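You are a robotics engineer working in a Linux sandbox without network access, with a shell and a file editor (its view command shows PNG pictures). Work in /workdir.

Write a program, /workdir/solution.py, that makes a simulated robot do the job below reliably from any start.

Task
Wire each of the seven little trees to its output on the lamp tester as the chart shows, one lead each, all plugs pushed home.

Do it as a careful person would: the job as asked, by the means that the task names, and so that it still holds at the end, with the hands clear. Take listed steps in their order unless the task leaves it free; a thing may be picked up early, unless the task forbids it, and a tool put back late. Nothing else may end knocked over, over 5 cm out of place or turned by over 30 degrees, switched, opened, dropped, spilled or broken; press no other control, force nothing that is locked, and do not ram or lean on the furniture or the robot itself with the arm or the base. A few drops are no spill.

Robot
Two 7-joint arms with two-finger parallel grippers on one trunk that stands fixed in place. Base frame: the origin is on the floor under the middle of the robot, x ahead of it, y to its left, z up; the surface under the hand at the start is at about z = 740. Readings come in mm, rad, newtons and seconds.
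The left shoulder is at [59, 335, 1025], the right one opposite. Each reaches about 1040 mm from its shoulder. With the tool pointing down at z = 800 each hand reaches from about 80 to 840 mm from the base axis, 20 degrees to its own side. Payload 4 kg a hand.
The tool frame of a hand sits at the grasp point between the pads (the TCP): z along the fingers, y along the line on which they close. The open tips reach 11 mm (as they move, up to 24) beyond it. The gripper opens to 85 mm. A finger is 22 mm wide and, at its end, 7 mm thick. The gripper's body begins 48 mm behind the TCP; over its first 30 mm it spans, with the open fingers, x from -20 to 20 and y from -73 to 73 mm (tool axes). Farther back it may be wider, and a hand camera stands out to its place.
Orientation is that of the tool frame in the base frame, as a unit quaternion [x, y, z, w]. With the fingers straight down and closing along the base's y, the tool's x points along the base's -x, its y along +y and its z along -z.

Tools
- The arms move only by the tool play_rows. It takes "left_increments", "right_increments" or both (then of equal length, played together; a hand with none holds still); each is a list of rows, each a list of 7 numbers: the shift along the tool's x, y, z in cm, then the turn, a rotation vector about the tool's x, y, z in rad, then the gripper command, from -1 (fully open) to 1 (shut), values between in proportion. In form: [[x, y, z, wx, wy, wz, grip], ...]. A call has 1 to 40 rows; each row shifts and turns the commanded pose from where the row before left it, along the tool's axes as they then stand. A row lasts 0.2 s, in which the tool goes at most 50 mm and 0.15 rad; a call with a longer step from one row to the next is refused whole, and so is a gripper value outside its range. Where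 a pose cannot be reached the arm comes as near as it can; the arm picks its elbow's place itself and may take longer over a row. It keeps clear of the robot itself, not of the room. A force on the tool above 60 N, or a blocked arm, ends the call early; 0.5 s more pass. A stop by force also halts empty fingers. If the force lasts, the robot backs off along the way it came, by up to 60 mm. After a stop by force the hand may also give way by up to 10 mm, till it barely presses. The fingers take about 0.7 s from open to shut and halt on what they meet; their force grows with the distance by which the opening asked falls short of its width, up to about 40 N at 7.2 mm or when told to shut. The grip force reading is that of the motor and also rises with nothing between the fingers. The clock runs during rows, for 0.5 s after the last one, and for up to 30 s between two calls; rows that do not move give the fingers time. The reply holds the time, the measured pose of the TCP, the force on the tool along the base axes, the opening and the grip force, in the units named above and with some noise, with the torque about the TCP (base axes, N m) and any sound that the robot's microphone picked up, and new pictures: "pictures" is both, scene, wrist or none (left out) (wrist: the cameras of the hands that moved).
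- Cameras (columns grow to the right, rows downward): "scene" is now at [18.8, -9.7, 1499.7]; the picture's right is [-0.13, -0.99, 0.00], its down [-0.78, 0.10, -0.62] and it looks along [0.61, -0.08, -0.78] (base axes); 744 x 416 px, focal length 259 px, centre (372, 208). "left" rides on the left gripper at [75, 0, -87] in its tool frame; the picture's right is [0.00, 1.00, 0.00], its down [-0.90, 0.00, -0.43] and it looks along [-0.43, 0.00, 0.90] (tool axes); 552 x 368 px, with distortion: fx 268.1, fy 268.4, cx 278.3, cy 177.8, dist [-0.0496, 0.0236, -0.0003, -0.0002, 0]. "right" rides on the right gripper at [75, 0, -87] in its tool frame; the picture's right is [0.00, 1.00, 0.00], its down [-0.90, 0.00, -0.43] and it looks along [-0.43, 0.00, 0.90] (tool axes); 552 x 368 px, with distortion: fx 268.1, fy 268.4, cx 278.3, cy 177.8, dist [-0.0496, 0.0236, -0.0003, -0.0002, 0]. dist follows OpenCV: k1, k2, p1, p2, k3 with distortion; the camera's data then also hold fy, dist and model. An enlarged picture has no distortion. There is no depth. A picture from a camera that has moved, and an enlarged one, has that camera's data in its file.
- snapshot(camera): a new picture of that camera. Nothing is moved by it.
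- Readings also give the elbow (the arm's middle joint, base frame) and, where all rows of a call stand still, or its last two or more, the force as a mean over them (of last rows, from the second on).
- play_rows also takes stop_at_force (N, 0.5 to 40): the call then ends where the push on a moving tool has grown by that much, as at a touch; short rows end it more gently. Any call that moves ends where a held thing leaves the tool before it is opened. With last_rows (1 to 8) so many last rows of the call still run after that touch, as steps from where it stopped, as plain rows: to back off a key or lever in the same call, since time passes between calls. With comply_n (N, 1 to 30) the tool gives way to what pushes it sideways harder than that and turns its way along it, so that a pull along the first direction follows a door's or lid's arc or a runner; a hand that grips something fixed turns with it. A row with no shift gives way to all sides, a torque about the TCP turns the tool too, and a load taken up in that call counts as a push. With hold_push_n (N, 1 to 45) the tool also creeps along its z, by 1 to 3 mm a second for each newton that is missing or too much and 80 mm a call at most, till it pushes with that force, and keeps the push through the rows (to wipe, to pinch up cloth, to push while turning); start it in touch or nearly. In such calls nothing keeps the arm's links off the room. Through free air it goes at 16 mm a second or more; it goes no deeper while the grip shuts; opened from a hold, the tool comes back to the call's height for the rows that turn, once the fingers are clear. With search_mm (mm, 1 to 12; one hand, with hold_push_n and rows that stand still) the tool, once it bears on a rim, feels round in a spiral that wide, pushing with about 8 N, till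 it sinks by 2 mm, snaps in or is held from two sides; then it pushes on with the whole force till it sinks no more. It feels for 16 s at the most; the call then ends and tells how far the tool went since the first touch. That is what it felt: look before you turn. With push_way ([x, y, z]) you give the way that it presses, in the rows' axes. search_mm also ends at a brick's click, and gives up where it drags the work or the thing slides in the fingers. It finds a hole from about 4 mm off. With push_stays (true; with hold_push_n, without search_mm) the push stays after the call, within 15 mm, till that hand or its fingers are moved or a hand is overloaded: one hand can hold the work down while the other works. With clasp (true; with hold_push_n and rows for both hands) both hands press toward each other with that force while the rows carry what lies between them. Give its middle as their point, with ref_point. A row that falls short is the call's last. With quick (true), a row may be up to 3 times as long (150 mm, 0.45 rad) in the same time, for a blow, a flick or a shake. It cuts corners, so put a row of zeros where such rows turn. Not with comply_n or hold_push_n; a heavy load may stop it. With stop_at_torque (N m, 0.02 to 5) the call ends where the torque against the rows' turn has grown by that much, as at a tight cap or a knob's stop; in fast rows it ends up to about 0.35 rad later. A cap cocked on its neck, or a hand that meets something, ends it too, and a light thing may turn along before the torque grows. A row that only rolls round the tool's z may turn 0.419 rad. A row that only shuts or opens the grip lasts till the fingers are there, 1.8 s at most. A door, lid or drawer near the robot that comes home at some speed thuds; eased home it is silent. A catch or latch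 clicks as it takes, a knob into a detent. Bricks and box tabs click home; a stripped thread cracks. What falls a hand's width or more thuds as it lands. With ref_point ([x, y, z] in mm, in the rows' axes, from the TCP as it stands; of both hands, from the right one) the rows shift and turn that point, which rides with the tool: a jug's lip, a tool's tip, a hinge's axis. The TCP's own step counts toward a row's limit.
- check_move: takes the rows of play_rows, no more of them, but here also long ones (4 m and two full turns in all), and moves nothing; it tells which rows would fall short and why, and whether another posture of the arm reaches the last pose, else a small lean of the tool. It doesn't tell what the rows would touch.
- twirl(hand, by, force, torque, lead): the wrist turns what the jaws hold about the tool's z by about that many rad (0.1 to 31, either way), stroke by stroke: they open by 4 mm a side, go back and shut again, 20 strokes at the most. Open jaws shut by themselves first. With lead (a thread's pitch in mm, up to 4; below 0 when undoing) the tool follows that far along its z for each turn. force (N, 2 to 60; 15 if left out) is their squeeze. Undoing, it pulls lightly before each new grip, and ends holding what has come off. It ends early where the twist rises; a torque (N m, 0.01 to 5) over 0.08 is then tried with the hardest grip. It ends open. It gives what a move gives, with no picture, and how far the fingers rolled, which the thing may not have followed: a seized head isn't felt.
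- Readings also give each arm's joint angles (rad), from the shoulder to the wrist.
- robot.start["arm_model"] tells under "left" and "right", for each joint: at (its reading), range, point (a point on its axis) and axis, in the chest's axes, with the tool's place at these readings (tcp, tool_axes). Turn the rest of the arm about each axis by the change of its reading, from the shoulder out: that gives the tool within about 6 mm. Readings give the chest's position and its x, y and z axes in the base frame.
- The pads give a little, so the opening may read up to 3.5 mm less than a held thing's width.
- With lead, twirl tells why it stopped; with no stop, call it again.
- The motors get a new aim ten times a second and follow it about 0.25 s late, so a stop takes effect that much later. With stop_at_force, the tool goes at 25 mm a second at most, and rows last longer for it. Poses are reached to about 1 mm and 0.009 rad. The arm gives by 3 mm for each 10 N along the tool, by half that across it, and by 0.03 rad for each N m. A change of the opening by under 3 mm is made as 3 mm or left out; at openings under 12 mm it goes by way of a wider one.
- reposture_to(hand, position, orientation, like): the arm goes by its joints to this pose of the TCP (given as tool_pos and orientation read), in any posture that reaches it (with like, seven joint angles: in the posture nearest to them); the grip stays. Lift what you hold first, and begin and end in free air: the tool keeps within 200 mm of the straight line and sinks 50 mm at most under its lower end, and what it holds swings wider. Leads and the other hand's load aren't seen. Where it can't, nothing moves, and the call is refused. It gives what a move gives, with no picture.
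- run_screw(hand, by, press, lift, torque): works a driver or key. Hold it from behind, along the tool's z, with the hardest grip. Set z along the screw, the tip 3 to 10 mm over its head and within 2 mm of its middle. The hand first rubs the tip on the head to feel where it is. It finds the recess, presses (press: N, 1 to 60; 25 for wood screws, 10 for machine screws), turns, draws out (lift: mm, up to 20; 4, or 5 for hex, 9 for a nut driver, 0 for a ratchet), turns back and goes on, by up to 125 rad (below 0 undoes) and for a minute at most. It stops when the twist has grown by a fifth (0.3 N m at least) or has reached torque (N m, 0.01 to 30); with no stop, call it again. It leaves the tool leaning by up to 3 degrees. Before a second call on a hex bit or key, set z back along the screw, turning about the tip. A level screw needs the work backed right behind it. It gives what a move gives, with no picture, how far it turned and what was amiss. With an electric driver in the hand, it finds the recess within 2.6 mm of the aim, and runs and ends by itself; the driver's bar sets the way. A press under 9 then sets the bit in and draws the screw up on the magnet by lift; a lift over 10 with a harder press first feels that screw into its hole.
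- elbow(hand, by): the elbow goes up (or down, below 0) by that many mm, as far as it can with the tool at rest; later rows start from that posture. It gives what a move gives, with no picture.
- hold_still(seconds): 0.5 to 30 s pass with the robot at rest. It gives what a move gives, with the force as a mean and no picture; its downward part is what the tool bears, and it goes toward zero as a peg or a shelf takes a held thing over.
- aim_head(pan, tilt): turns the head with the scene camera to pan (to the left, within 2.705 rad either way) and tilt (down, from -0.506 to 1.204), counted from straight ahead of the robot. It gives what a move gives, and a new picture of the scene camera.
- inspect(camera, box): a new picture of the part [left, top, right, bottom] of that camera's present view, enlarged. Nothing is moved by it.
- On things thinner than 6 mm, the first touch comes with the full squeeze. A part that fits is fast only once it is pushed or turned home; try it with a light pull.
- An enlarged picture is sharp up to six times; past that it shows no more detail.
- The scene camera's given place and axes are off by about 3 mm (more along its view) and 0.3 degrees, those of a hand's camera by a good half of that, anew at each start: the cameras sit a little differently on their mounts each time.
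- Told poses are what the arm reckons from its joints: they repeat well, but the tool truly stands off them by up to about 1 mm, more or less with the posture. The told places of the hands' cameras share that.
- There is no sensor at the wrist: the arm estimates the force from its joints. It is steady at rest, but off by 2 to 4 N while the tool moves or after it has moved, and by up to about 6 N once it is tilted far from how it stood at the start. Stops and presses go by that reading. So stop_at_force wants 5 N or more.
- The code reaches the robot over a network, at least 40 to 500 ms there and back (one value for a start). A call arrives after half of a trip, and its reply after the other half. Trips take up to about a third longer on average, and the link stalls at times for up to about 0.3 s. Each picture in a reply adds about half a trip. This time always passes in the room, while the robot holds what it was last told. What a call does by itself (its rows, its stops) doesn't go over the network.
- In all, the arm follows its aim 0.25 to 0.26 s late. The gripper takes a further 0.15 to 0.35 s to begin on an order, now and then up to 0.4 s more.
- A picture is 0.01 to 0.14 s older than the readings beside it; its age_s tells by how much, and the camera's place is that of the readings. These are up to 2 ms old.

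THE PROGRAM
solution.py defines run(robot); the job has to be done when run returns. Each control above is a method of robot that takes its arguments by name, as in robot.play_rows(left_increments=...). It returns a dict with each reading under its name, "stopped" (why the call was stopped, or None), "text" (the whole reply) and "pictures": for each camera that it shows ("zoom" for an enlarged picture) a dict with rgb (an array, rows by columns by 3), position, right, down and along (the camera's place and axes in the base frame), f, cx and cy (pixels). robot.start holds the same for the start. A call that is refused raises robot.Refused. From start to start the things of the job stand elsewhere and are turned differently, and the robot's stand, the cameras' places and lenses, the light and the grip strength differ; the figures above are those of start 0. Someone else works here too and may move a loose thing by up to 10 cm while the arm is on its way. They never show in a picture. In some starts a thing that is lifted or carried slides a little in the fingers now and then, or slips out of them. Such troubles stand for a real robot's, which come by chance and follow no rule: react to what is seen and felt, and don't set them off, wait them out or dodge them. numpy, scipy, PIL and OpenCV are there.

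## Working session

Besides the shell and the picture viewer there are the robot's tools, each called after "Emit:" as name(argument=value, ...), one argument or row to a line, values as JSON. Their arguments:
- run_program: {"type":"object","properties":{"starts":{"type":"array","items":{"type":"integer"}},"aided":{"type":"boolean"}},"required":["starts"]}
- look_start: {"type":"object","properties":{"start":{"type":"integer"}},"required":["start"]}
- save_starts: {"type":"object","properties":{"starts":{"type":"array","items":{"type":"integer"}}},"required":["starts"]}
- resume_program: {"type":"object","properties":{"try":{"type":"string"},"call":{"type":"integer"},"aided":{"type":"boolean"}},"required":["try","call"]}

Start 0 reads:
t: 0.0
left_tool_pos: [508.6, 191.2, 1005.1]
left_orientation: [0.0, 1.0, 0.0, 0.0]
left_force: [0.0, 0.0, 0.0]
left_ft_torque: [0.0, 0.0, 0.0]
left_grip_width: 85.2
left_grip_force: 0.0
left_joint angles: [-0.126, 0.503, -0.677, 1.445, 0.319, 1.306, 2.567]
left_elbow: [257.0, 361.8, 1395.0]
right_tool_pos: [488.3, -239.1, 1044.7]
right_orientation: [0.001, 1.0, 0.0, 0.001]
right_force: [0.0, 0.0, 0.0]
right_ft_torque: [0.0, 0.0, 0.0]
right_grip_width: 85.2
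right_grip_force: 0.0
right_joint angles: [-0.476, 0.543, -1.136, 1.454, 0.492, 1.454, 2.48]
right_elbow: [244.9, -434.9, 1388.0]
chest position: [0.0, 0.2, 1024.8]
chest axes: [[1.0, -0.0002, 0.0], [0.0002, 1.0, 0.0], [0.0, 0.0, 1.0]]
head pan, tilt: [-0.129, 0.902]
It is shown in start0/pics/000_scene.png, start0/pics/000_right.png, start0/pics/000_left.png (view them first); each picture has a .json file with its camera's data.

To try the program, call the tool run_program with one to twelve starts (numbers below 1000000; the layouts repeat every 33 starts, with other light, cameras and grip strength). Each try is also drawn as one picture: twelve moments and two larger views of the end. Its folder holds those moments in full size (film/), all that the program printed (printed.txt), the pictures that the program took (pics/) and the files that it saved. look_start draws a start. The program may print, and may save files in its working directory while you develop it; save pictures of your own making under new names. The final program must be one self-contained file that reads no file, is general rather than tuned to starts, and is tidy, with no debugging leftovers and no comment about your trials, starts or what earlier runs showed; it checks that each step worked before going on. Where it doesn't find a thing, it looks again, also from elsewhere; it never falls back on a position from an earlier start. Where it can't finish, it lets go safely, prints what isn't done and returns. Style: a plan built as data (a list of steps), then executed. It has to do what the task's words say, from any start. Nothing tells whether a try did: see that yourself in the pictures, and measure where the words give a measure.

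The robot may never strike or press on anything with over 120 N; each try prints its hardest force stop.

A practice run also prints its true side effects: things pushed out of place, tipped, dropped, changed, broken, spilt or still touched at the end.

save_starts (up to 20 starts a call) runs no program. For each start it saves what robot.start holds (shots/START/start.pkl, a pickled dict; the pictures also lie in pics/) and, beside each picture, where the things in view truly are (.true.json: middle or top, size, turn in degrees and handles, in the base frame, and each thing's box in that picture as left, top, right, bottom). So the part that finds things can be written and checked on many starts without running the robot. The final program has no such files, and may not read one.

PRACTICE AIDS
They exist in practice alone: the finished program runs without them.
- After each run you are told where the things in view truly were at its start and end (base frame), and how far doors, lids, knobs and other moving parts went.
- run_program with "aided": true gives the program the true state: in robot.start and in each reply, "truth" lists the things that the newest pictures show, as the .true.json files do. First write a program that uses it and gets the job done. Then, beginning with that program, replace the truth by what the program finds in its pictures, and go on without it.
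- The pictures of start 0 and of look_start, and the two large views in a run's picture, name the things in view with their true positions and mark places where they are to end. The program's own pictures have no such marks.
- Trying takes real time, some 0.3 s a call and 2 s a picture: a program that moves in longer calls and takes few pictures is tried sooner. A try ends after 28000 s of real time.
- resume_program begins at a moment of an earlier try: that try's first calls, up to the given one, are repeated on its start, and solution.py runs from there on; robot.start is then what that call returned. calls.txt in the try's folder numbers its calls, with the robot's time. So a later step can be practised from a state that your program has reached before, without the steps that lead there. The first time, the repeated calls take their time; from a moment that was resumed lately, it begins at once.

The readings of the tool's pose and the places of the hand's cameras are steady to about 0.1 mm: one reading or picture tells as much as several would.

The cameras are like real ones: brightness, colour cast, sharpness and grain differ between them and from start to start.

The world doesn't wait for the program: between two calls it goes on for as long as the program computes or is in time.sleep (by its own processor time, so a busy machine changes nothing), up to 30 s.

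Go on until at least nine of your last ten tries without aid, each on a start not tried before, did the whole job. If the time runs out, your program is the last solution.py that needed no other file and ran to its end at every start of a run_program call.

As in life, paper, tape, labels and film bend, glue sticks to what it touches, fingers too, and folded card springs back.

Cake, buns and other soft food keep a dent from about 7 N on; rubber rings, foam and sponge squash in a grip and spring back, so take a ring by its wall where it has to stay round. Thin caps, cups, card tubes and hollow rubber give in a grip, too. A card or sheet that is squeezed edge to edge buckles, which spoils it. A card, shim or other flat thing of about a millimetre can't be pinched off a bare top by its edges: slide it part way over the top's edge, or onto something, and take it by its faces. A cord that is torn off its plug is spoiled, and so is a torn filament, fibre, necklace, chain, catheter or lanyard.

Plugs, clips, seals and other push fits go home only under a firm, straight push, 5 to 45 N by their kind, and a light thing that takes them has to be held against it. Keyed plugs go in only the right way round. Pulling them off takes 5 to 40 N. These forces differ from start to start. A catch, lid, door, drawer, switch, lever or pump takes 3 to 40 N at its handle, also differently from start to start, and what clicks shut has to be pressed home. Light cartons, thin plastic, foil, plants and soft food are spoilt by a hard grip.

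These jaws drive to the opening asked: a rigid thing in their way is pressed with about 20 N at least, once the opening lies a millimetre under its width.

```bash
cd /workdir; ls -laR . | head -50; cat start0/pics/*.json; nproc; free -g; python3 -c "import cv2, scipy, numpy; print(cv2.__version__, scipy.__version__, numpy.__version__)"
```

```text
.:
total 16
drwxr-xr-x  4 agent agent 4096 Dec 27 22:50 .
drwxr-xr-x 22 root  root  4096 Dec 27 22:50 ..
drwxr-xr-x  2 agent agent 4096 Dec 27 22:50 pics
drwxr-xr-x  3 agent agent 4096 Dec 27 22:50 start0

./pics:
total 8
drwxr-xr-x 2 agent agent 4096 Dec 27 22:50 .
drwxr-xr-x 4 agent agent 4096 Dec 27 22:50 ..

./start0:
total 12
drwxr-xr-x 3 agent agent 4096 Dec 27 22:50 .
drwxr-xr-x 4 agent agent 4096 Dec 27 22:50 ..
drwxr-xr-x 2 agent agent 4096 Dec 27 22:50 pics

./start0/pics:
total 1052
drwxr-xr-x 2 agent agent   4096 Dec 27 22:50 .
drwxr-xr-x 3 agent agent   4096 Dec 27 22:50 ..
-rw-r--r-- 1 agent agent    273 Jan  1  1970 000_left.json
-rw-r--r-- 1 agent agent 308371 Jan  1  1970 000_left.png
-rw-r--r-- 1 agent agent    276 Jan  1  1970 000_right.json
-rw-r--r-- 1 agent agent 314528 Jan  1  1970 000_right.png
-rw-r--r-- 1 agent agent    193 Jan  1  1970 000_scene.json
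-rw-r--r-- 1 agent agent 429359 Jan  1  1970 000_scene.png
{"position": [434.2, 191.9, 1092.1], "right": [0.0001, 1.0, 0.0001], "down": [0.9032, -0.0001, 0.4293], "along": [0.4293, 0.0001, -0.9032], "f": 268.1, "cx": 278.3, "cy": 177.8, "fy": 268.4, "dist": [-0.0496, 0.0236, -0.0003, -0.0002, 0], "model": "radial", "age_s": 0.025}{"position": [412.9, -238.6, 1132.7], "right": [0.0007, 1.0, -0.0003], "down": [0.9025, -0.0005, 0.4307], "along": [0.4307, -0.0007, -0.9025], "f": 268.1, "cx": 278.3, "cy": 177.8, "fy": 268.4, "dist": [-0.0496, 0.0236, -0.0003, -0.0002, 0], "model": "radial", "age_s": 0.035}{"position": [18.8, -9.7, 1499.7], "right": [-0.1283, -0.9917, 0.0], "down": [-0.778, 0.1006, -0.6201], "along": [0.615, -0.0796, -0.7845], "f": 259.4, "cx": 372.0, "cy": 208.0, "age_s": 0.019}2
               total        used        free      shared  buff/cache   available
Mem:               3           0           3           0           0           3
Swap:              0           0           0
4.12.0 1.16.1 2.3.5
```

View /workdir/start0/pics/000_scene.png

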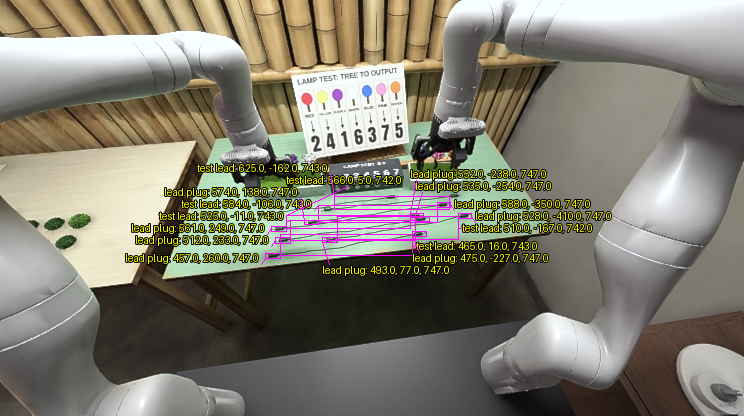

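View /workdir/start0/pics/000_right.png

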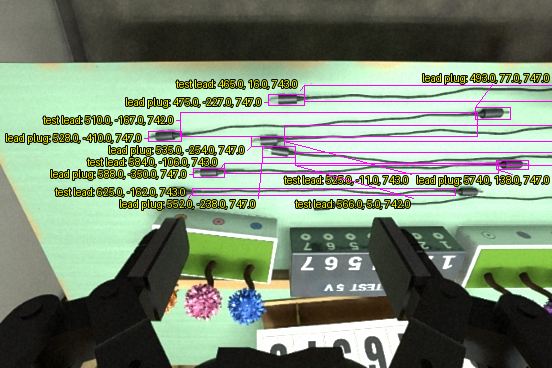

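View /workdir/start0/pics/000_left.png

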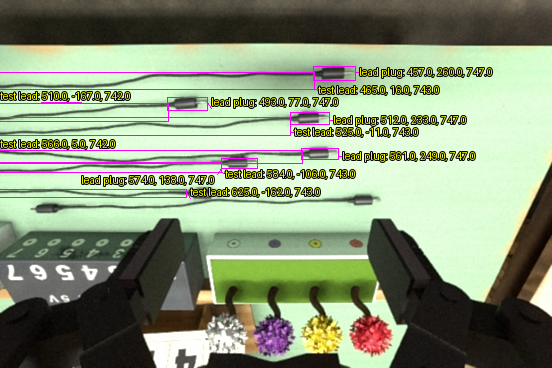

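Emit:
save_starts(
  starts=[0,1,2,3,4,5,6,7,8,9,10,11,12,13,14,15,16,17,18,19],
)

```text
shots/0: start.pkl, pics/000_scene.true.json, pics/000_right.true.json, pics/000_left.true.json
shots/1: start.pkl, pics/000_scene.true.json, pics/000_right.true.json, pics/000_left.true.json
shots/2: start.pkl, pics/000_scene.true.json, pics/000_right.true.json, pics/000_left.true.json
shots/3: start.pkl, pics/000_scene.true.json, pics/000_right.true.json, pics/000_left.true.json
shots/4: start.pkl, pics/000_scene.true.json, pics/000_right.true.json, pics/000_left.true.json
shots/5: start.pkl, pics/000_scene.true.json, pics/000_right.true.json, pics/000_left.true.json
shots/6: start.pkl, pics/000_scene.true.json, pics/000_right.true.json, pics/000_left.true.json
shots/7: start.pkl, pics/000_scene.true.json, pics/000_right.true.json, pics/000_left.true.json
shots/8: start.pkl, pics/000_scene.true.json, pics/000_right.true.json, pics/000_left.true.json
shots/9: start.pkl, pics/000_scene.true.json, pics/000_right.true.json, pics/000_left.true.json
shots/10: start.pkl, pics/000_scene.true.json, pics/000_right.true.json, pics/000_left.true.json
shots/11: start.pkl, pics/000_scene.true.json, pics/000_right.true.json, pics/000_left.true.json
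shots/12: start.pkl, pics/000_scene.true.json, pics/000_right.true.json, pics/000_left.true.json
shots/13: start.pkl, pics/000_scene.true.json, pics/000_right.true.json, pics/000_left.true.json
shots/14: start.pkl, pics/000_scene.true.json, pics/000_right.true.json, pics/000_left.true.json
shots/15: start.pkl, pics/000_scene.true.json, pics/000_right.true.json, pics/000_left.true.json
shots/16: start.pkl, pics/000_scene.true.json, pics/000_right.true.json, pics/000_left.true.json
shots/17: start.pkl, pics/000_scene.true.json, pics/000_right.true.json, pics/000_left.true.json
shots/18: start.pkl, pics/000_scene.true.json, pics/000_right.true.json, pics/000_left.true.json
shots/19: start.pkl, pics/000_scene.true.json, pics/000_right.true.json, pics/000_left.true.json
```

Emit:
look_start(
  start=1,
)

```text
t: 0.0
left_tool_pos: [421.2, 183.5, 1078.0]
left_orientation: [0.0, 1.0, 0.001, -0.001]
left_force: [0.0, 0.0, 0.0]
left_ft_torque: [0.0, 0.0, 0.0]
left_grip_width: 85.3
left_grip_force: 0.0
left_joint angles: [0.03, 0.222, -0.449, 1.529, 0.098, 1.415, 2.658]
left_elbow: [150.0, 333.0, 1436.1]
right_tool_pos: [521.2, -151.3, 1018.5]
right_orientation: [-0.002, 1.0, 0.002, 0.001]
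right_force: [0.0, 0.0, 0.0]
right_ft_torque: [0.0, 0.0, 0.0]
right_grip_width: 85.3
right_grip_force: 0.0
right_joint angles: [-0.04, 0.56, -0.709, 1.323, 0.358, 1.384, 2.489]
right_elbow: [279.9, -345.9, 1382.9]
chest position: [0.1, 0.1, 1024.8]
chest axes: [[1.0, -0.0002, 0.0], [0.0002, 1.0, 0.0], [0.0, 0.0, 1.0]]
head pan, tilt: [0.166, 0.965]
pictures: runs/002_start1/pics/000_scene.png, runs/002_start1/pics/000_right.png, runs/002_start1/pics/000_left.png
```

```bash
cd /workdir; ls shots/0/pics; python3 -c "
import json,pickle
d=json.load(open('shots/0/pics/000_scene.true.json'))
for x in (d if isinstance(d,list) else d.items()): print(x)
s=pickle.load(open('shots/0/start.pkl','rb'))
for k,v in s.items():
    if k!='pictures': print(k,':',v)
print({k:list(v.keys()) for k,v in s['pictures'].items()})
"
```

```text
000_left.json
000_left.png
000_left.true.json
000_right.json
000_right.png
000_right.true.json
000_scene.json
000_scene.png
000_scene.true.json
('time_s', 0.0)
('things', [{'name': 'test lead', 'centre': [465.0, 16.0, 743.0], 'corners': [[474.0, -204.0, 747.0], [458.0, 237.0, 747.0], [458.0, 237.0, 747.0], [474.0, -204.0, 747.0]], 'top_z': 747.0, 'box': [280, 234, 412, 255]}, {'name': 'lead plug', 'centre': [457.0, 260.0, 747.0], 'size': [14.0, 14.0, 50.0], 'yaw': -179.0, 'tilt': 90, 'foot_top_z': [739.0, 755.0], 'box': [265, 253, 280, 258]}, {'name': 'lead plug', 'centre': [475.0, -227.0, 747.0], 'size': [14.0, 14.0, 50.0], 'yaw': 3.0, 'tilt': 90, 'foot_top_z': [739.0, 755.0], 'box': [412, 231, 426, 236]}, {'name': 'test lead', 'centre': [510.0, -167.0, 742.0], 'corners': [[526.0, -387.0, 747.0], [495.0, 54.0, 747.0], [495.0, 54.0, 747.0], [526.0, -387.0, 747.0]], 'top_z': 747.0, 'box': [337, 216, 458, 239]}, {'name': 'lead plug', 'centre': [493.0, 77.0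, 747.0], 'size': [14.0, 14.0, 50.0], 'yaw': -176.0, 'tilt': 90, 'foot_top_z': [739.0, 755.0], 'box': [322, 237, 337, 242]}, {'name': 'lead plug', 'centre': [528.0, -410.0, 747.0], 'size': [14.0, 14.0, 50.0], 'yaw': 5.0, 'tilt': 90, 'foot_top_z': [739.0, 755.0], 'box': [458, 213, 471, 218]}, {'name': 'test lead', 'centre': [525.0, -11.0, 743.0], 'corners': [[534.0, -231.0, 747.0], [513.0, 210.0, 747.0], [513.0, 210.0, 747.0], [534.0, -231.0, 747.0]], 'top_z': 747.0, 'box': [290, 220, 415, 240]}, {'name': 'lead plug', 'centre': [512.0, 233.0, 747.0], 'size': [14.0, 14.0, 50.0], 'yaw': 3.0, 'tilt': 90, 'foot_top_z': [739.0, 755.0], 'box': [275, 237, 290, 243]}, {'name': 'lead plug', 'centre': [535.0, -254.0, 747.0], 'size': [14.0, 14.0, 50.0], 'yaw': -177.0, 'tilt': 90, 'foot_top_z': [739.0, 755.0], 'box': [415, 216, 429, 221]}, {'name': 'test lead', 'centre': [584.0, -106.0, 743.0], 'corners': [[587.0, -327.0, 747.0], [575.0, 115.0, 747.0], [575.0, 115.0, 747.0], [587.0, -327.0, 747.0]], 'top_z': 747.0, 'box': [318, 205, 437, 222]}, {'name': 'lead plug', 'centre': [574.0, 138.0, 747.0], 'size': [14.0, 14.0, 50.0], 'yaw': 2.0, 'tilt': 90, 'foot_top_z': [739.0, 755.0], 'box': [304, 220, 318, 224]}, {'name': 'lead plug', 'centre': [588.0, -350.0, 747.0], 'size': [14.0, 14.0, 50.0], 'yaw': -179.0, 'tilt': 90, 'foot_top_z': [739.0, 755.0], 'box': [437, 202, 450, 207]}, {'name': 'test lead', 'centre': [566.0, 5.0, 742.0], 'corners': [[556.0, -215.0, 747.0], [562.0, 226.0, 747.0], [562.0, 226.0, 747.0], [556.0, -215.0, 747.0]], 'top_z': 747.0, 'box': [286, 215, 410, 228]}, {'name': 'lead plug', 'centre': [561.0, 249.0, 747.0], 'size': [14.0, 14.0, 50.0], 'yaw': -178.0, 'tilt': 90, 'foot_top_z': [739.0, 755.0], 'box': [271, 226, 286, 231]}, {'name': 'lead plug', 'centre': [552.0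, -238.0, 747.0], 'size': [14.0, 14.0, 50.0], 'yaw': -9.0, 'tilt': 90, 'foot_top_z': [739.0, 755.0], 'box': [410, 213, 423, 217]}, {'name': 'test lead', 'centre': [625.0, -162.0, 743.0], 'corners': [[624.0, -383.0, 747.0], [624.0, 59.0, 747.0], [624.0, 59.0, 747.0], [624.0, -383.0, 747.0]], 'top_z': 747.0, 'box': [334, 196, 449, 209]}])
stopped : None
text : t: 0.0
left_tool_pos: [508.6, 191.2, 1005.1]
left_orientation: [0.0, 1.0, 0.0, 0.0]
left_force: [0.0, 0.0, 0.0]
left_ft_torque: [0.0, 0.0, 0.0]
left_grip_width: 85.2
left_grip_force: 0.0
left_joint angles: [-0.126, 0.503, -0.677, 1.445, 0.319, 1.306, 2.567]
left_elbow: [257.0, 361.8, 1395.0]
right_tool_pos: [488.3, -239.1, 1044.7]
right_orientation: [0.001, 1.0, 0.0, 0.001]
right_force: [0.0, 0.0, 0.0]
right_ft_torque: [0.0, 0.0, 0.0]
right_grip_width: 85.2
right_grip_force: 0.0
right_joint angles: [-0.476, 0.543, -1.136, 1.454, 0.492, 1.454, 2.48]
right_elbow: [244.9, -434.9, 1388.0]
chest position: [0.0, 0.2, 1024.8]
chest axes: [[1.0, -0.0002, 0.0], [0.0002, 1.0, 0.0], [0.0, 0.0, 1.0]]
head pan, tilt: [-0.129, 0.902]
t : 0.0
left_tool_pos : [508.6, 191.2, 1005.1]
left_orientation : [0.0, 1.0, 0.0, 0.0]
left_force : [0.0, 0.0, 0.0]
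left_ft_torque : [0.0, 0.0, 0.0]
left_grip_width : 85.2
left_grip_force : 0.0
left_joint angles : [-0.126, 0.503, -0.677, 1.445, 0.319, 1.306, 2.567]
left_elbow : [257.0, 361.8, 1395.0]
right_tool_pos : [488.3, -239.1, 1044.7]
right_orientation : [0.001, 1.0, 0.0, 0.001]
right_force : [0.0, 0.0, 0.0]
right_ft_torque : [0.0, 0.0, 0.0]
right_grip_width : 85.2
right_grip_force : 0.0
right_joint angles : [-0.476, 0.543, -1.136, 1.454, 0.492, 1.454, 2.48]
right_elbow : [244.9, -434.9, 1388.0]
chest position : [0.0, 0.2, 1024.8]
chest axes : [[1.0, -0.0002, 0.0], [0.0002, 1.0, 0.0], [0.0, 0.0, 1.0]]
head pan, tilt : [-0.129, 0.902]
arm_model : {'left': {'at': [-0.12514, 0.50353, -0.67666, 1.44461, 0.3187, 1.30516, 2.56755], 'range': [[-3.05433, 3.05433], [-2.19911, 2.19911], [-3.05433, 3.05433], [0.03491, 2.53073], [-3.05433, 3.05433], [-2.04204, 2.04204], [-3.05433, 3.05433]], 'point': [[60.0, 330.0, -128.4], [59.3, 335.3, 0.0], [159.2, 354.3, 184.3], [257.1, 361.6, 370.5], [423.1, 247.0, 317.6], [508.8, 191.3, 289.8], [508.7, 191.3, 122.3]], 'axis': [[0.0, 0.0, -1.0], [-0.1248, 0.9922, 0.0], [0.4787, 0.0602, 0.8759], [0.4468, 0.8421, -0.3021], [0.81, -0.5242, -0.2629], [0.5433, 0.8395, 0.0002], [-0.0002, 0.0004, -1.0]], 'slides': [False, False, False, False, False, False, False], 'tcp': [508.7, 191.3, -19.7], 'tool_axes': [[-1.0, 0.0003, 0.0002], [0.0003, 1.0, 0.0004], [-0.0002, 0.0004, -1.0]]}, 'right': {'at': [-0.47578, 0.5435, -1.13656, 1.45403, 0.49271, 1.45316, 2.47959], 'range': [[-3.05433, 3.05433], [-2.19911, 2.19911], [-3.05433, 3.05433], [0.03491, 2.53073], [-3.05433, 3.05433], [-2.04204, 2.04204], [-3.05433, 3.05433]], 'point': [[60.0, -330.0, -128.4], [57.5, -334.8, 0.0], [151.3, -390.3, 180.1], [244.9, -435.5, 363.1], [405.1, -303.7, 341.9], [488.1, -239.0, 329.5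], [488.2, -238.9, 162.1]], 'axis': [[0.0, 0.0, 1.0], [0.458, 0.8889, 0.0], [-0.4597, 0.2368, -0.8559], [-0.4976, 0.7296, 0.4691], [-0.7841, -0.6096, 0.1164], [-0.6138, 0.7894, -0.0008], [-0.0013, 0.0, 1.0]], 'slides': [False, False, False, False, False, False, False], 'tcp': [488.4, -238.9, 20.0], 'tool_axes': [[-1.0, 0.0011, -0.0013], [0.0011, 1.0, 0.0], [0.0013, 0.0, -1.0]]}}
{'scene': ['position', 'right', 'down', 'along', 'f', 'cx', 'cy', 'age_s', 'rgb'], 'right': ['position', 'right', 'down', 'along', 'f', 'cx', 'cy', 'fy', 'dist', 'model', 'age_s', 'rgb'], 'left': ['position', 'right', 'down', 'along', 'f', 'cx', 'cy', 'fy', 'dist', 'model', 'age_s', 'rgb']}
```

View /workdir/runs/002_start1/pics/000_scene.png

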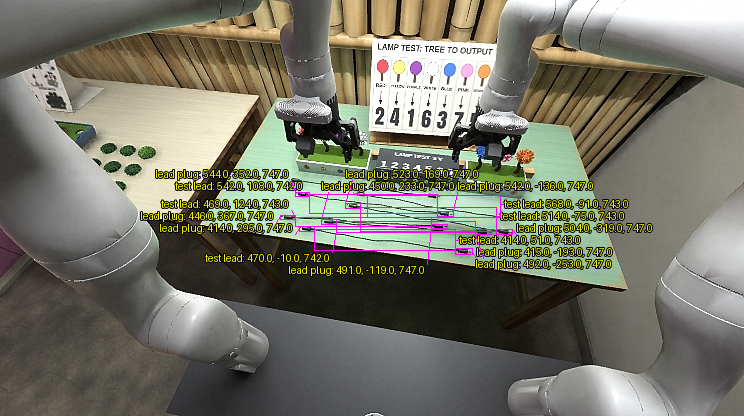

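```bash
cd /workdir; mkdir -p tmp; cat > tmp/mont.py <<'E'
import pickle,cv2,numpy as np,json
ims=[]
for i in range(20):
    s=pickle.load(open(f'shots/{i}/start.pkl','rb'))
    im=s['pictures']['scene']['rgb'][20:300,170:570]
    ims.append(im)
    d=json.load(open(f'shots/{i}/pics/000_scene.true.json'))
    print(i,len(d['things']),set(t['name'] for t in d['things']), s['left_tool_pos'],s['right_tool_pos'],s['head pan, tilt'], s['chest position'], [t['centre'][2] for t in d['things']][:2])
rows=[np.hstack(ims[r*4:r*4+4]) for r in range(5)]
cv2.imwrite('tmp/m.png',np.vstack(rows)[:,:,::-1])
E
python3 tmp/mont.py
```

```text
0 16 {'lead plug', 'test lead'} [508.6, 191.2, 1005.1] [488.3, -239.1, 1044.7] [-0.129, 0.902] [0.0, 0.2, 1024.8] [743.0, 747.0]
1 16 {'lead plug', 'test lead'} [421.2, 183.5, 1078.0] [521.2, -151.3, 1018.5] [0.166, 0.965] [0.1, 0.1, 1024.8] [743.0, 747.0]
2 16 {'lead plug', 'test lead'} [499.3, 214.7, 1055.2] [415.1, -197.5, 1081.8] [0.051, 0.972] [0.2, 0.0, 1024.9] [743.0, 747.0]
3 16 {'lead plug', 'test lead'} [492.3, 230.5, 1012.2] [486.9, -242.4, 1009.7] [-0.054, 0.922] [-0.0, -0.0, 1025.0] [743.0, 747.0]
4 16 {'lead plug', 'test lead'} [485.1, 244.8, 1010.3] [432.6, -154.7, 1081.9] [-0.103, 1.021] [-0.0, 0.1, 1024.6] [743.0, 747.0]
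5 16 {'lead plug', 'test lead'} [475.9, 264.0, 1085.5] [503.2, -206.5, 1026.2] [-0.016, 0.881] [-0.1, -0.0, 1024.8] [744.0, 747.0]
6 16 {'lead plug', 'test lead'} [474.3, 265.0, 1048.0] [517.8, -163.0, 1016.1] [0.157, 1.023] [-0.0, -0.1, 1024.9] [743.0, 747.0]
7 16 {'lead plug', 'test lead'} [493.8, 225.6, 1010.9] [503.4, -204.4, 1018.8] [0.01, 0.916] [-0.1, -0.1, 1025.0] [743.0, 747.0]
8 16 {'lead plug', 'test lead'} [485.4, 243.7, 1041.9] [432.5, -155.4, 1079.6] [-0.058, 0.894] [0.2, -0.0, 1024.8] [743.0, 747.0]
9 16 {'lead plug', 'test lead'} [433.4, 152.0, 1075.2] [430.5, -160.0, 1068.8] [0.068, 0.983] [0.1, 0.1, 1024.8] [743.0, 747.0]
10 16 {'lead plug', 'test lead'} [499.7, 214.5, 1058.1] [505.0, -201.2, 1019.7] [-0.119, 0.935] [-0.0, -0.1, 1024.8] [743.0, 747.0]
11 16 {'lead plug', 'test lead'} [489.8, 235.4, 1059.9] [470.4, -272.0, 1059.0] [-0.199, 1.112] [0.2, -0.0, 1024.9] [743.0, 747.0]
12 16 {'lead plug', 'test lead'} [505.7, 199.5, 1048.0] [503.7, -205.1, 1021.6] [-0.113, 1.023] [-0.1, 0.0, 1024.8] [743.0, 747.0]
13 16 {'lead plug', 'test lead'} [494.9, 225.9, 1062.2] [421.3, -185.5, 1103.4] [-0.012, 0.96] [-0.1, -0.1, 1024.8] [743.0, 747.0]
14 16 {'lead plug', 'test lead'} [506.5, 196.0, 1040.2] [420.3, -186.5, 1110.6] [-0.021, 0.937] [0.2, -0.1, 1024.8] [743.0, 747.0]
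15 16 {'lead plug', 'test lead'} [414.5, 200.1, 1089.9] [492.9, -227.1, 1034.9] [-0.01, 0.923] [0.0, 0.1, 1024.7] [743.0, 747.0]
16 16 {'lead plug', 'test lead'} [433.1, 155.5, 1088.9] [501.3, -210.0, 1039.2] [-0.038, 0.922] [-0.1, -0.1, 1024.8] [743.0, 747.0]
17 16 {'lead plug', 'test lead'} [421.3, 183.6, 1095.5] [509.3, -189.8, 1026.7] [-0.056, 0.901] [-0.1, -0.1, 1024.9] [743.0, 747.0]
18 16 {'lead plug', 'test lead'} [491.8, 230.5, 1008.9] [510.0, -185.5, 1025.4] [0.086, 0.922] [-0.0, -0.1, 1024.9] [742.0, 747.0]
19 16 {'lead plug', 'test lead'} [443.4, 121.0, 1055.8] [471.5, -270.7, 1013.0] [-0.241, 0.846] [0.0, 0.0, 1024.7] [743.0, 747.0]
```

View /workdir/tmp/m.png

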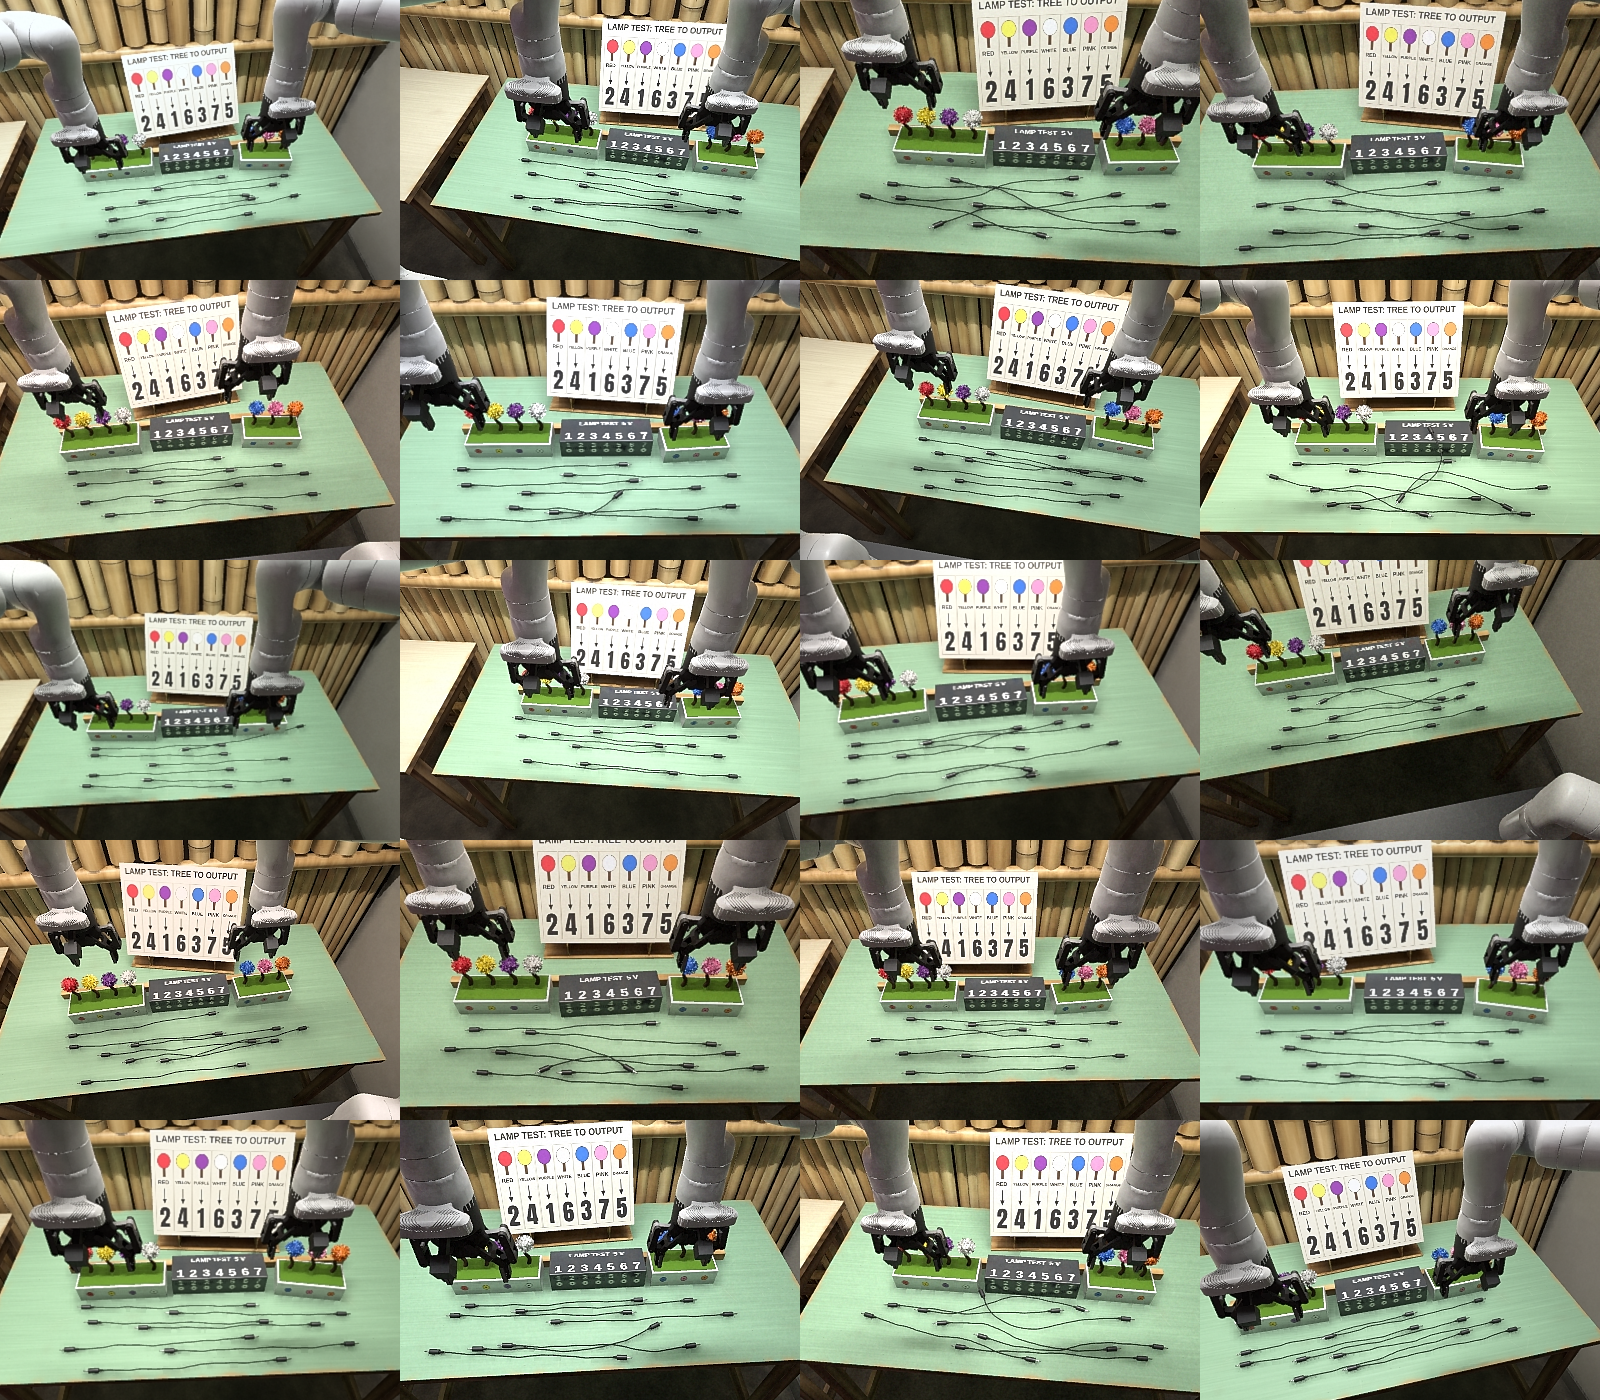

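```bash
cd /workdir; cat > tmp/lib.py <<'E'
import numpy as np, pickle
from scipy.spatial.transform import Rotation as Rot
def pose(r,h):
    return np.array(r[h+'_tool_pos'],float), Rot.from_quat(r[h+'_orientation']).as_matrix()
def down(yaw=0.,pitch=0.):
    # pitch>0: fingers point forward (+x at yaw 0)
    return Rot.from_euler('z',yaw).as_matrix()@Rot.from_euler('y',-pitch).as_matrix()@np.diag([-1.,1,-1])
def rows_to(p,R,p1,R1,g,step=45,ang=.14):
    rv=Rot.from_matrix(R.T@R1).as_rotvec()
    n=int(max(1,np.ceil(np.linalg.norm(p1-p)/step),np.ceil(np.linalg.norm(rv)/ang)))
    out=[];Rc=R
    for i in range(n):
        out.append([*(Rc.T@(p1-p)/n/10),*(rv/n),g]); Rc=Rc@Rot.from_rotvec(rv/n).as_matrix()
    return [[float(v) for v in r] for r in out]
class Bot:
    def __init__(s,robot): s.robot=robot; s.r=robot.start; s.n=0
    def go(s,h,p,R,g=-1,**kw):
        p0,R0=pose(s.r,h)
        rows=rows_to(p0,R0,np.array(p,float),R,g)+[[0,0,0,0,0,0,g]]
        s.r=s.robot.play_rows(**{h+'_increments':rows},**kw); return s.r
    def save(s,r,name):
        pickle.dump(r,open(name+'.pkl','wb'))
E
cat tmp/lib.py > solution.py; cat >> solution.py <<'E'
def run(robot):
    b=Bot(robot)
    b.go('left',[400,450,1050],down())
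    b.go('right',[400,-450,1050],down())
    r=robot.aim_head(pan=0,tilt=0.85); print(r['text']); b.save(r,'s0')
    r=robot.inspect(camera='scene',box=[250,140,490,280]); b.save(r,'s1'); print(r['text'])
    r=robot.inspect(camera='scene',box=[330,150,430,210]); b.save(r,'s2')
    r=robot.inspect(camera='scene',box=[290,50,450,170]); b.save(r,'s3')
    r=b.go('left',[540,0,840],down(0,0.6),pictures='both'); print(r['text']); b.save(r,'s4')
    r=robot.inspect(camera='left',box=[140,60,410,240]); b.save(r,'s5')
    r=b.go('left',[540,200,840],down(0,0.6),pictures='wrist'); print(r['text']); b.save(r,'s6')
    r=robot.inspect(camera='left',box=[140,60,410,240]); b.save(r,'s7')
    r=b.go('left',[457,260,800],down(0,0),pictures='wrist'); print(r['text']); b.save(r,'s8')
    r=robot.inspect(camera='left',box=[200,140,360,250]); b.save(r,'s9')
    r=b.go('left',[700,50,1000],down(0,0),pictures='wrist'); print(r['text']); b.save(r,'s10')
E
```

```text
(no output)
```

Emit:
run_program(
  starts=[0],
  aided=true,
)

```text
start 0: the program ran to its end; ended at 21 s after 13 calls; force stops 0; side effects: none; picture: runs/003_start0/film.png
truly, at the start (base frame, mm): test lead middle [465.0, 16.0, 743.0]; lead plug middle [457.0, 260.0, 747.0], turned -179.0 degrees; lead plug middle [475.0, -227.0, 747.0], turned 3.0 degrees; test lead middle [510.0, -167.0, 742.0]; lead plug middle [493.0, 77.0, 747.0], turned -176.0 degrees; lead plug middle [528.0, -410.0, 747.0], turned 5.0 degrees; test lead middle [525.0, -11.0, 743.0]; lead plug middle [512.0, 233.0, 747.0], turned 3.0 degrees; lead plug middle [535.0, -254.0, 747.0], turned -177.0 degrees; test lead middle [584.0, -106.0, 743.0]; lead plug middle [574.0, 138.0, 747.0], turned 2.0 degrees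; lead plug middle [588.0, -350.0, 747.0], turned -179.0 degrees; test lead middle [566.0, 5.0, 742.0]; lead plug middle [561.0, 249.0, 747.0], turned -178.0 degrees; lead plug middle [552.0, -238.0, 747.0], turned -9.0 degrees; test lead middle [625.0, -162.0, 743.0]
truly, at the end (base frame, mm): test lead middle [465.0, 16.0, 743.0]; lead plug middle [457.0, 260.0, 747.0], turned -179.0 degrees; lead plug middle [475.0, -227.0, 747.0], turned 3.0 degrees; test lead middle [510.0, -167.0, 742.0]; lead plug middle [493.0, 77.0, 747.0], turned -176.0 degrees; lead plug middle [528.0, -410.0, 747.0], turned 5.0 degrees; test lead middle [525.0, -11.0, 743.0]; lead plug middle [512.0, 233.0, 747.0], turned 3.0 degrees; lead plug middle [535.0, -254.0, 747.0], turned -177.0 degrees; test lead middle [584.0, -106.0, 743.0]; lead plug middle [574.0, 138.0, 747.0], turned 2.0 degrees; lead plug middle [588.0, -350.0, 747.0], turned -179.0 degrees; test lead middle [566.0, 5.0, 742.0]; lead plug middle [561.0, 249.0, 747.0], turned -178.0 degrees; lead plug middle [552.0, -238.0, 747.0], turned -9.0 degrees; test lead middle [625.0, -162.0, 743.0]

left_orientation: [0.001, 0.955, 0.0, 0.296]
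left_force: [1.7, -1.5, -2.0]
left_ft_torque: [0.27, 0.07, 0.14]
left_grip_width: 85.2
left_grip_force: 0.1
left_joint angles: [0.038, 0.599, -0.49, 2.213, 1.974, 0.52, 0.89]
left_elbow: [295.0, 326.8, 1374.0]
right_tool_pos: [399.9, -449.6, 1050.1]
right_orientation: [0.001, 1.0, 0.0, 0.001]
right_force: [1.2, -2.8, -1.1]
right_ft_torque: [0.32, -0.03, 0.09]
right_grip_width: 85.2
right_grip_force: 0.0
right_joint angles: [-1.328, 0.574, -1.58, 1.672, 0.576, 1.489, 2.834]
right_elbow: [101.9, -549.9, 1381.0]
left joints allow a turn about the tool's z of: [3.316, -4.189]
chest position: [0.0, 0.2, 1024.8]
chest axes: [[1.0, 0.0001, 0.0], [-0.0001, 1.0, 0.0], [0.0, 0.0, 1.0]]
head pan, tilt: [0.0, 0.848]
t: 16.8
left_tool_pos: [457.4, 259.2, 800.2]
left_orientation: [0.001, 1.0, 0.0, 0.0]
left_force: [0.0, -0.7, 0.1]
left_ft_torque: [0.26, -0.11, 0.01]
left_grip_width: 85.2
left_grip_force: 0.0
left_joint angles: [-0.367, 0.766, -0.815, 1.962, 0.806, 0.775, 2.217]
left_elbow: [326.9, 440.1, 1330.9]
right_tool_pos: [399.8, -449.7, 1050.0]
right_orientation: [0.001, 1.0, 0.0, 0.001]
right_force: [0.7, -2.6, -1.1]
right_ft_torque: [0.31, -0.11, 0.15]
right_grip_width: 85.2
right_grip_force: 0.0
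right_joint angles: [-1.328, 0.574, -1.58, 1.672, 0.576, 1.489, 2.834]
right_elbow: [101.9, -549.9, 1381.0]
left joints allow a turn about the tool's z of: [1.222, -6.283]
chest position: [0.0, 0.2, 1024.8]
chest axes: [[1.0, 0.0, 0.0], [0.0, 1.0, 0.0], [0.0, 0.0, 1.0]]
head pan, tilt: [0.0, 0.848]
t: 20.9
left_tool_pos: [687.4, 62.8, 988.9]
left_orientation: [0.001, 1.0, -0.001, -0.001]
left_force: [1.3, 0.0, -1.4]
left_ft_torque: [0.02, 0.17, -0.13]
left_grip_width: 85.2
left_grip_force: 0.0
left_joint angles: [0.398, 1.194, -0.738, 0.021, 0.731, 1.934, 2.73]
left_elbow: [421.9, 185.1, 1183.0]
left hand out of reach, approached as far as the arm can: row 9 (row 9: joint 4 at its end (1 is at the shoulder); short by 21.0 mm and 0.0 rad)
right_tool_pos: [399.8, -449.7, 1050.1]
right_orientation: [0.001, 1.0, 0.0, 0.001]
right_force: [0.0, -2.5, -1.2]
right_ft_torque: [0.36, -0.11, 0.2]
right_grip_width: 85.2
right_grip_force: 0.2
right_joint angles: [-1.328, 0.574, -1.58, 1.672, 0.576, 1.489, 2.834]
right_elbow: [101.9, -549.9, 1381.0]
left joints allow a turn about the tool's z of: [0.349, -5.76]
chest position: [0.0, 0.2, 1024.8]
chest axes: [[1.0, 0.0, 0.0], [0.0, 1.0, 0.0], [0.0, 0.0, 1.0]]
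head pan, tilt: [0.0, 0.848]
```

```bash
cd /workdir; ls -R runs/003_start0 | head -80; cat runs/003_start0/calls.txt; head -c 2500 runs/003_start0/printed.txt
```

```text
runs/003_start0:
calls.txt
film
film.png
pics
printed.txt
s0.pkl
s1.pkl
s10.pkl
s2.pkl
s3.pkl
s4.pkl
s5.pkl
s6.pkl
s7.pkl
s8.pkl
s9.pkl
solution.py

runs/003_start0/film:
00_0s.png
01_0s.png
02_6s.png
03_6s.png
04_6s.png
05_11s.png
06_11s.png
07_17s.png
08_17s.png
09_17s.png
10_21s.png
11_21s.png

runs/003_start0/pics:
000_left.json
000_left.png
000_right.json
000_right.png
000_scene.json
000_scene.png
003_scene.json
003_scene.png
004_zoom.json
004_zoom.png
005_zoom.json
005_zoom.png
006_zoom.json
006_zoom.png
007_left.json
007_left.png
007_scene.json
007_scene.png
008_zoom.json
008_zoom.png
009_left.json
009_left.png
010_zoom.json
010_zoom.png
011_left.json
011_left.png
013_zoom.json
013_zoom.png
014_left.json
014_left.png
1 2.6 s play_rows
2 4.7 s play_rows
3 6.1 s aim_head
4 6.5 s inspect
5 6.8 s inspect
6 7.2 s inspect
7 10.9 s play_rows
8 11.5 s inspect
9 13.6 s play_rows
10 14.0 s inspect
11 16.8 s play_rows
12 17.1 s inspect
13 20.9 s play_rows
t: 6.1
left_tool_pos: [400.1, 450.1, 1050.3]
left_orientation: [0.0, 1.0, 0.0, 0.0]
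left_force: [1.2, -0.4, -1.4]
left_ft_torque: [0.12, -0.07, 0.06]
left_grip_width: 85.2
left_grip_force: 0.0
left_joint angles: [-1.293, 0.391, -1.318, 1.67, 0.386, 1.382, 3.061]
left_elbow: [93.0, 481.9, 1416.0]
right_tool_pos: [399.8, -449.6, 1050.2]
right_orientation: [0.001, 1.0, 0.0, 0.001]
right_force: [1.6, -1.6, -0.7]
right_ft_torque: [0.3, 0.17, 0.13]
right_grip_width: 85.2
right_grip_force: 0.0
right_joint angles: [-1.328, 0.574, -1.58, 1.672, 0.576, 1.489, 2.834]
right_elbow: [102.0, -549.0, 1381.9]
chest position: [0.0, 0.2, 1024.8]
chest axes: [[1.0, 0.0, 0.0], [0.0, 1.0, 0.0], [0.0, 0.0, 1.0]]
head pan, tilt: [0.0, 0.848]
2.97 times; it has an f, cx and cy of its own
t: 10.9
left_tool_pos: [539.9, 0.4, 839.1]
left_orientation: [0.0, 0.955, 0.001, 0.296]
left_force: [0.5, -1.8, -1.4]
left_ft_torque: [0.13, -0.1, 0.33]
left_grip_width: 85.2
left_grip_force: 0.0
left_joint angles: [0.452, 0.777, -0.571, 1.819, 1.482, 0.803, 1.131]
left_elbow: [326.1, 208.2, 1327.0]
right_tool_pos: [399.7, -449.8, 1050.2]
right_orientation: [0.001, 1.0, 0.0, 0.001]
right_force: [1.2, -2.3, -1.4]
right_ft_torque: [0.33, 0.0, 0.18]
right_grip_width: 85.2
right_grip_force: 0.0
right_joint angles: [-1.328, 0.574, -1.58, 1.672, 0.576, 1.489, 2.834]
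right_elbow: [102.0, -549.0, 1381.9]
left joints allow a turn about the tool's z of: [1.92, -6.283]
chest position: [0.0, 0.2, 1024.8]
chest axes: [[1.0, -0.0001, 0.0], [0.0001, 1.0, 0.0], [0.0, 0.0, 1.0]]
head pan, tilt: [0.0, 0.848]
t: 13.6
left_tool_pos: [539.6, 200.3, 840.0]
left_orientation: [0.001, 0.955, 0.0, 0.296]
left_force: [1.7, -1.5, -2.0]
left_ft_torque: [0.27, 0.07, 0.14]
left_grip_width: 85.2
left_grip_force: 0.1
left_joint angles: [0.038, 0.599, -0.49, 2.213, 1.974, 0.52, 0.89]
left_elbow: [295.0, 326.8, 1374.0]
right_tool_pos: [399.9, -449.6, 1050.1]
right_orientation: [0.001, 1.0, 0.0, 0.001]
right_force: [1.2, -2.8, -1.1]
right_ft_torque: [0.32, -0.03, 0.09]
right_grip_width: 85.2
right_grip_force: 0.0
right_joint angles: [-1.328, 0.574, -1.58, 1.672, 0.576, 1.489, 2.834]
right_elbow: [101.9, -549.9, 1381.0]
left joints allow a turn about the tool's z of: [3.316, -4.189]
chest position: [0.0, 0.2, 1024.8]
chest axes: [[1.0, 0.0001, 0.0], [-0.0001, 1.0, 0.0], [0.0, 0.0, 1.0]]
head pan, tilt: [0.0, 0.848]
t: 16.8
left_tool_pos: [457.4, 259.2, 800.2]
left_orientation: [0.001, 1.0, 0.0, 0.0]
left_force: [0.0, -0.7, 0.1]
left_
```

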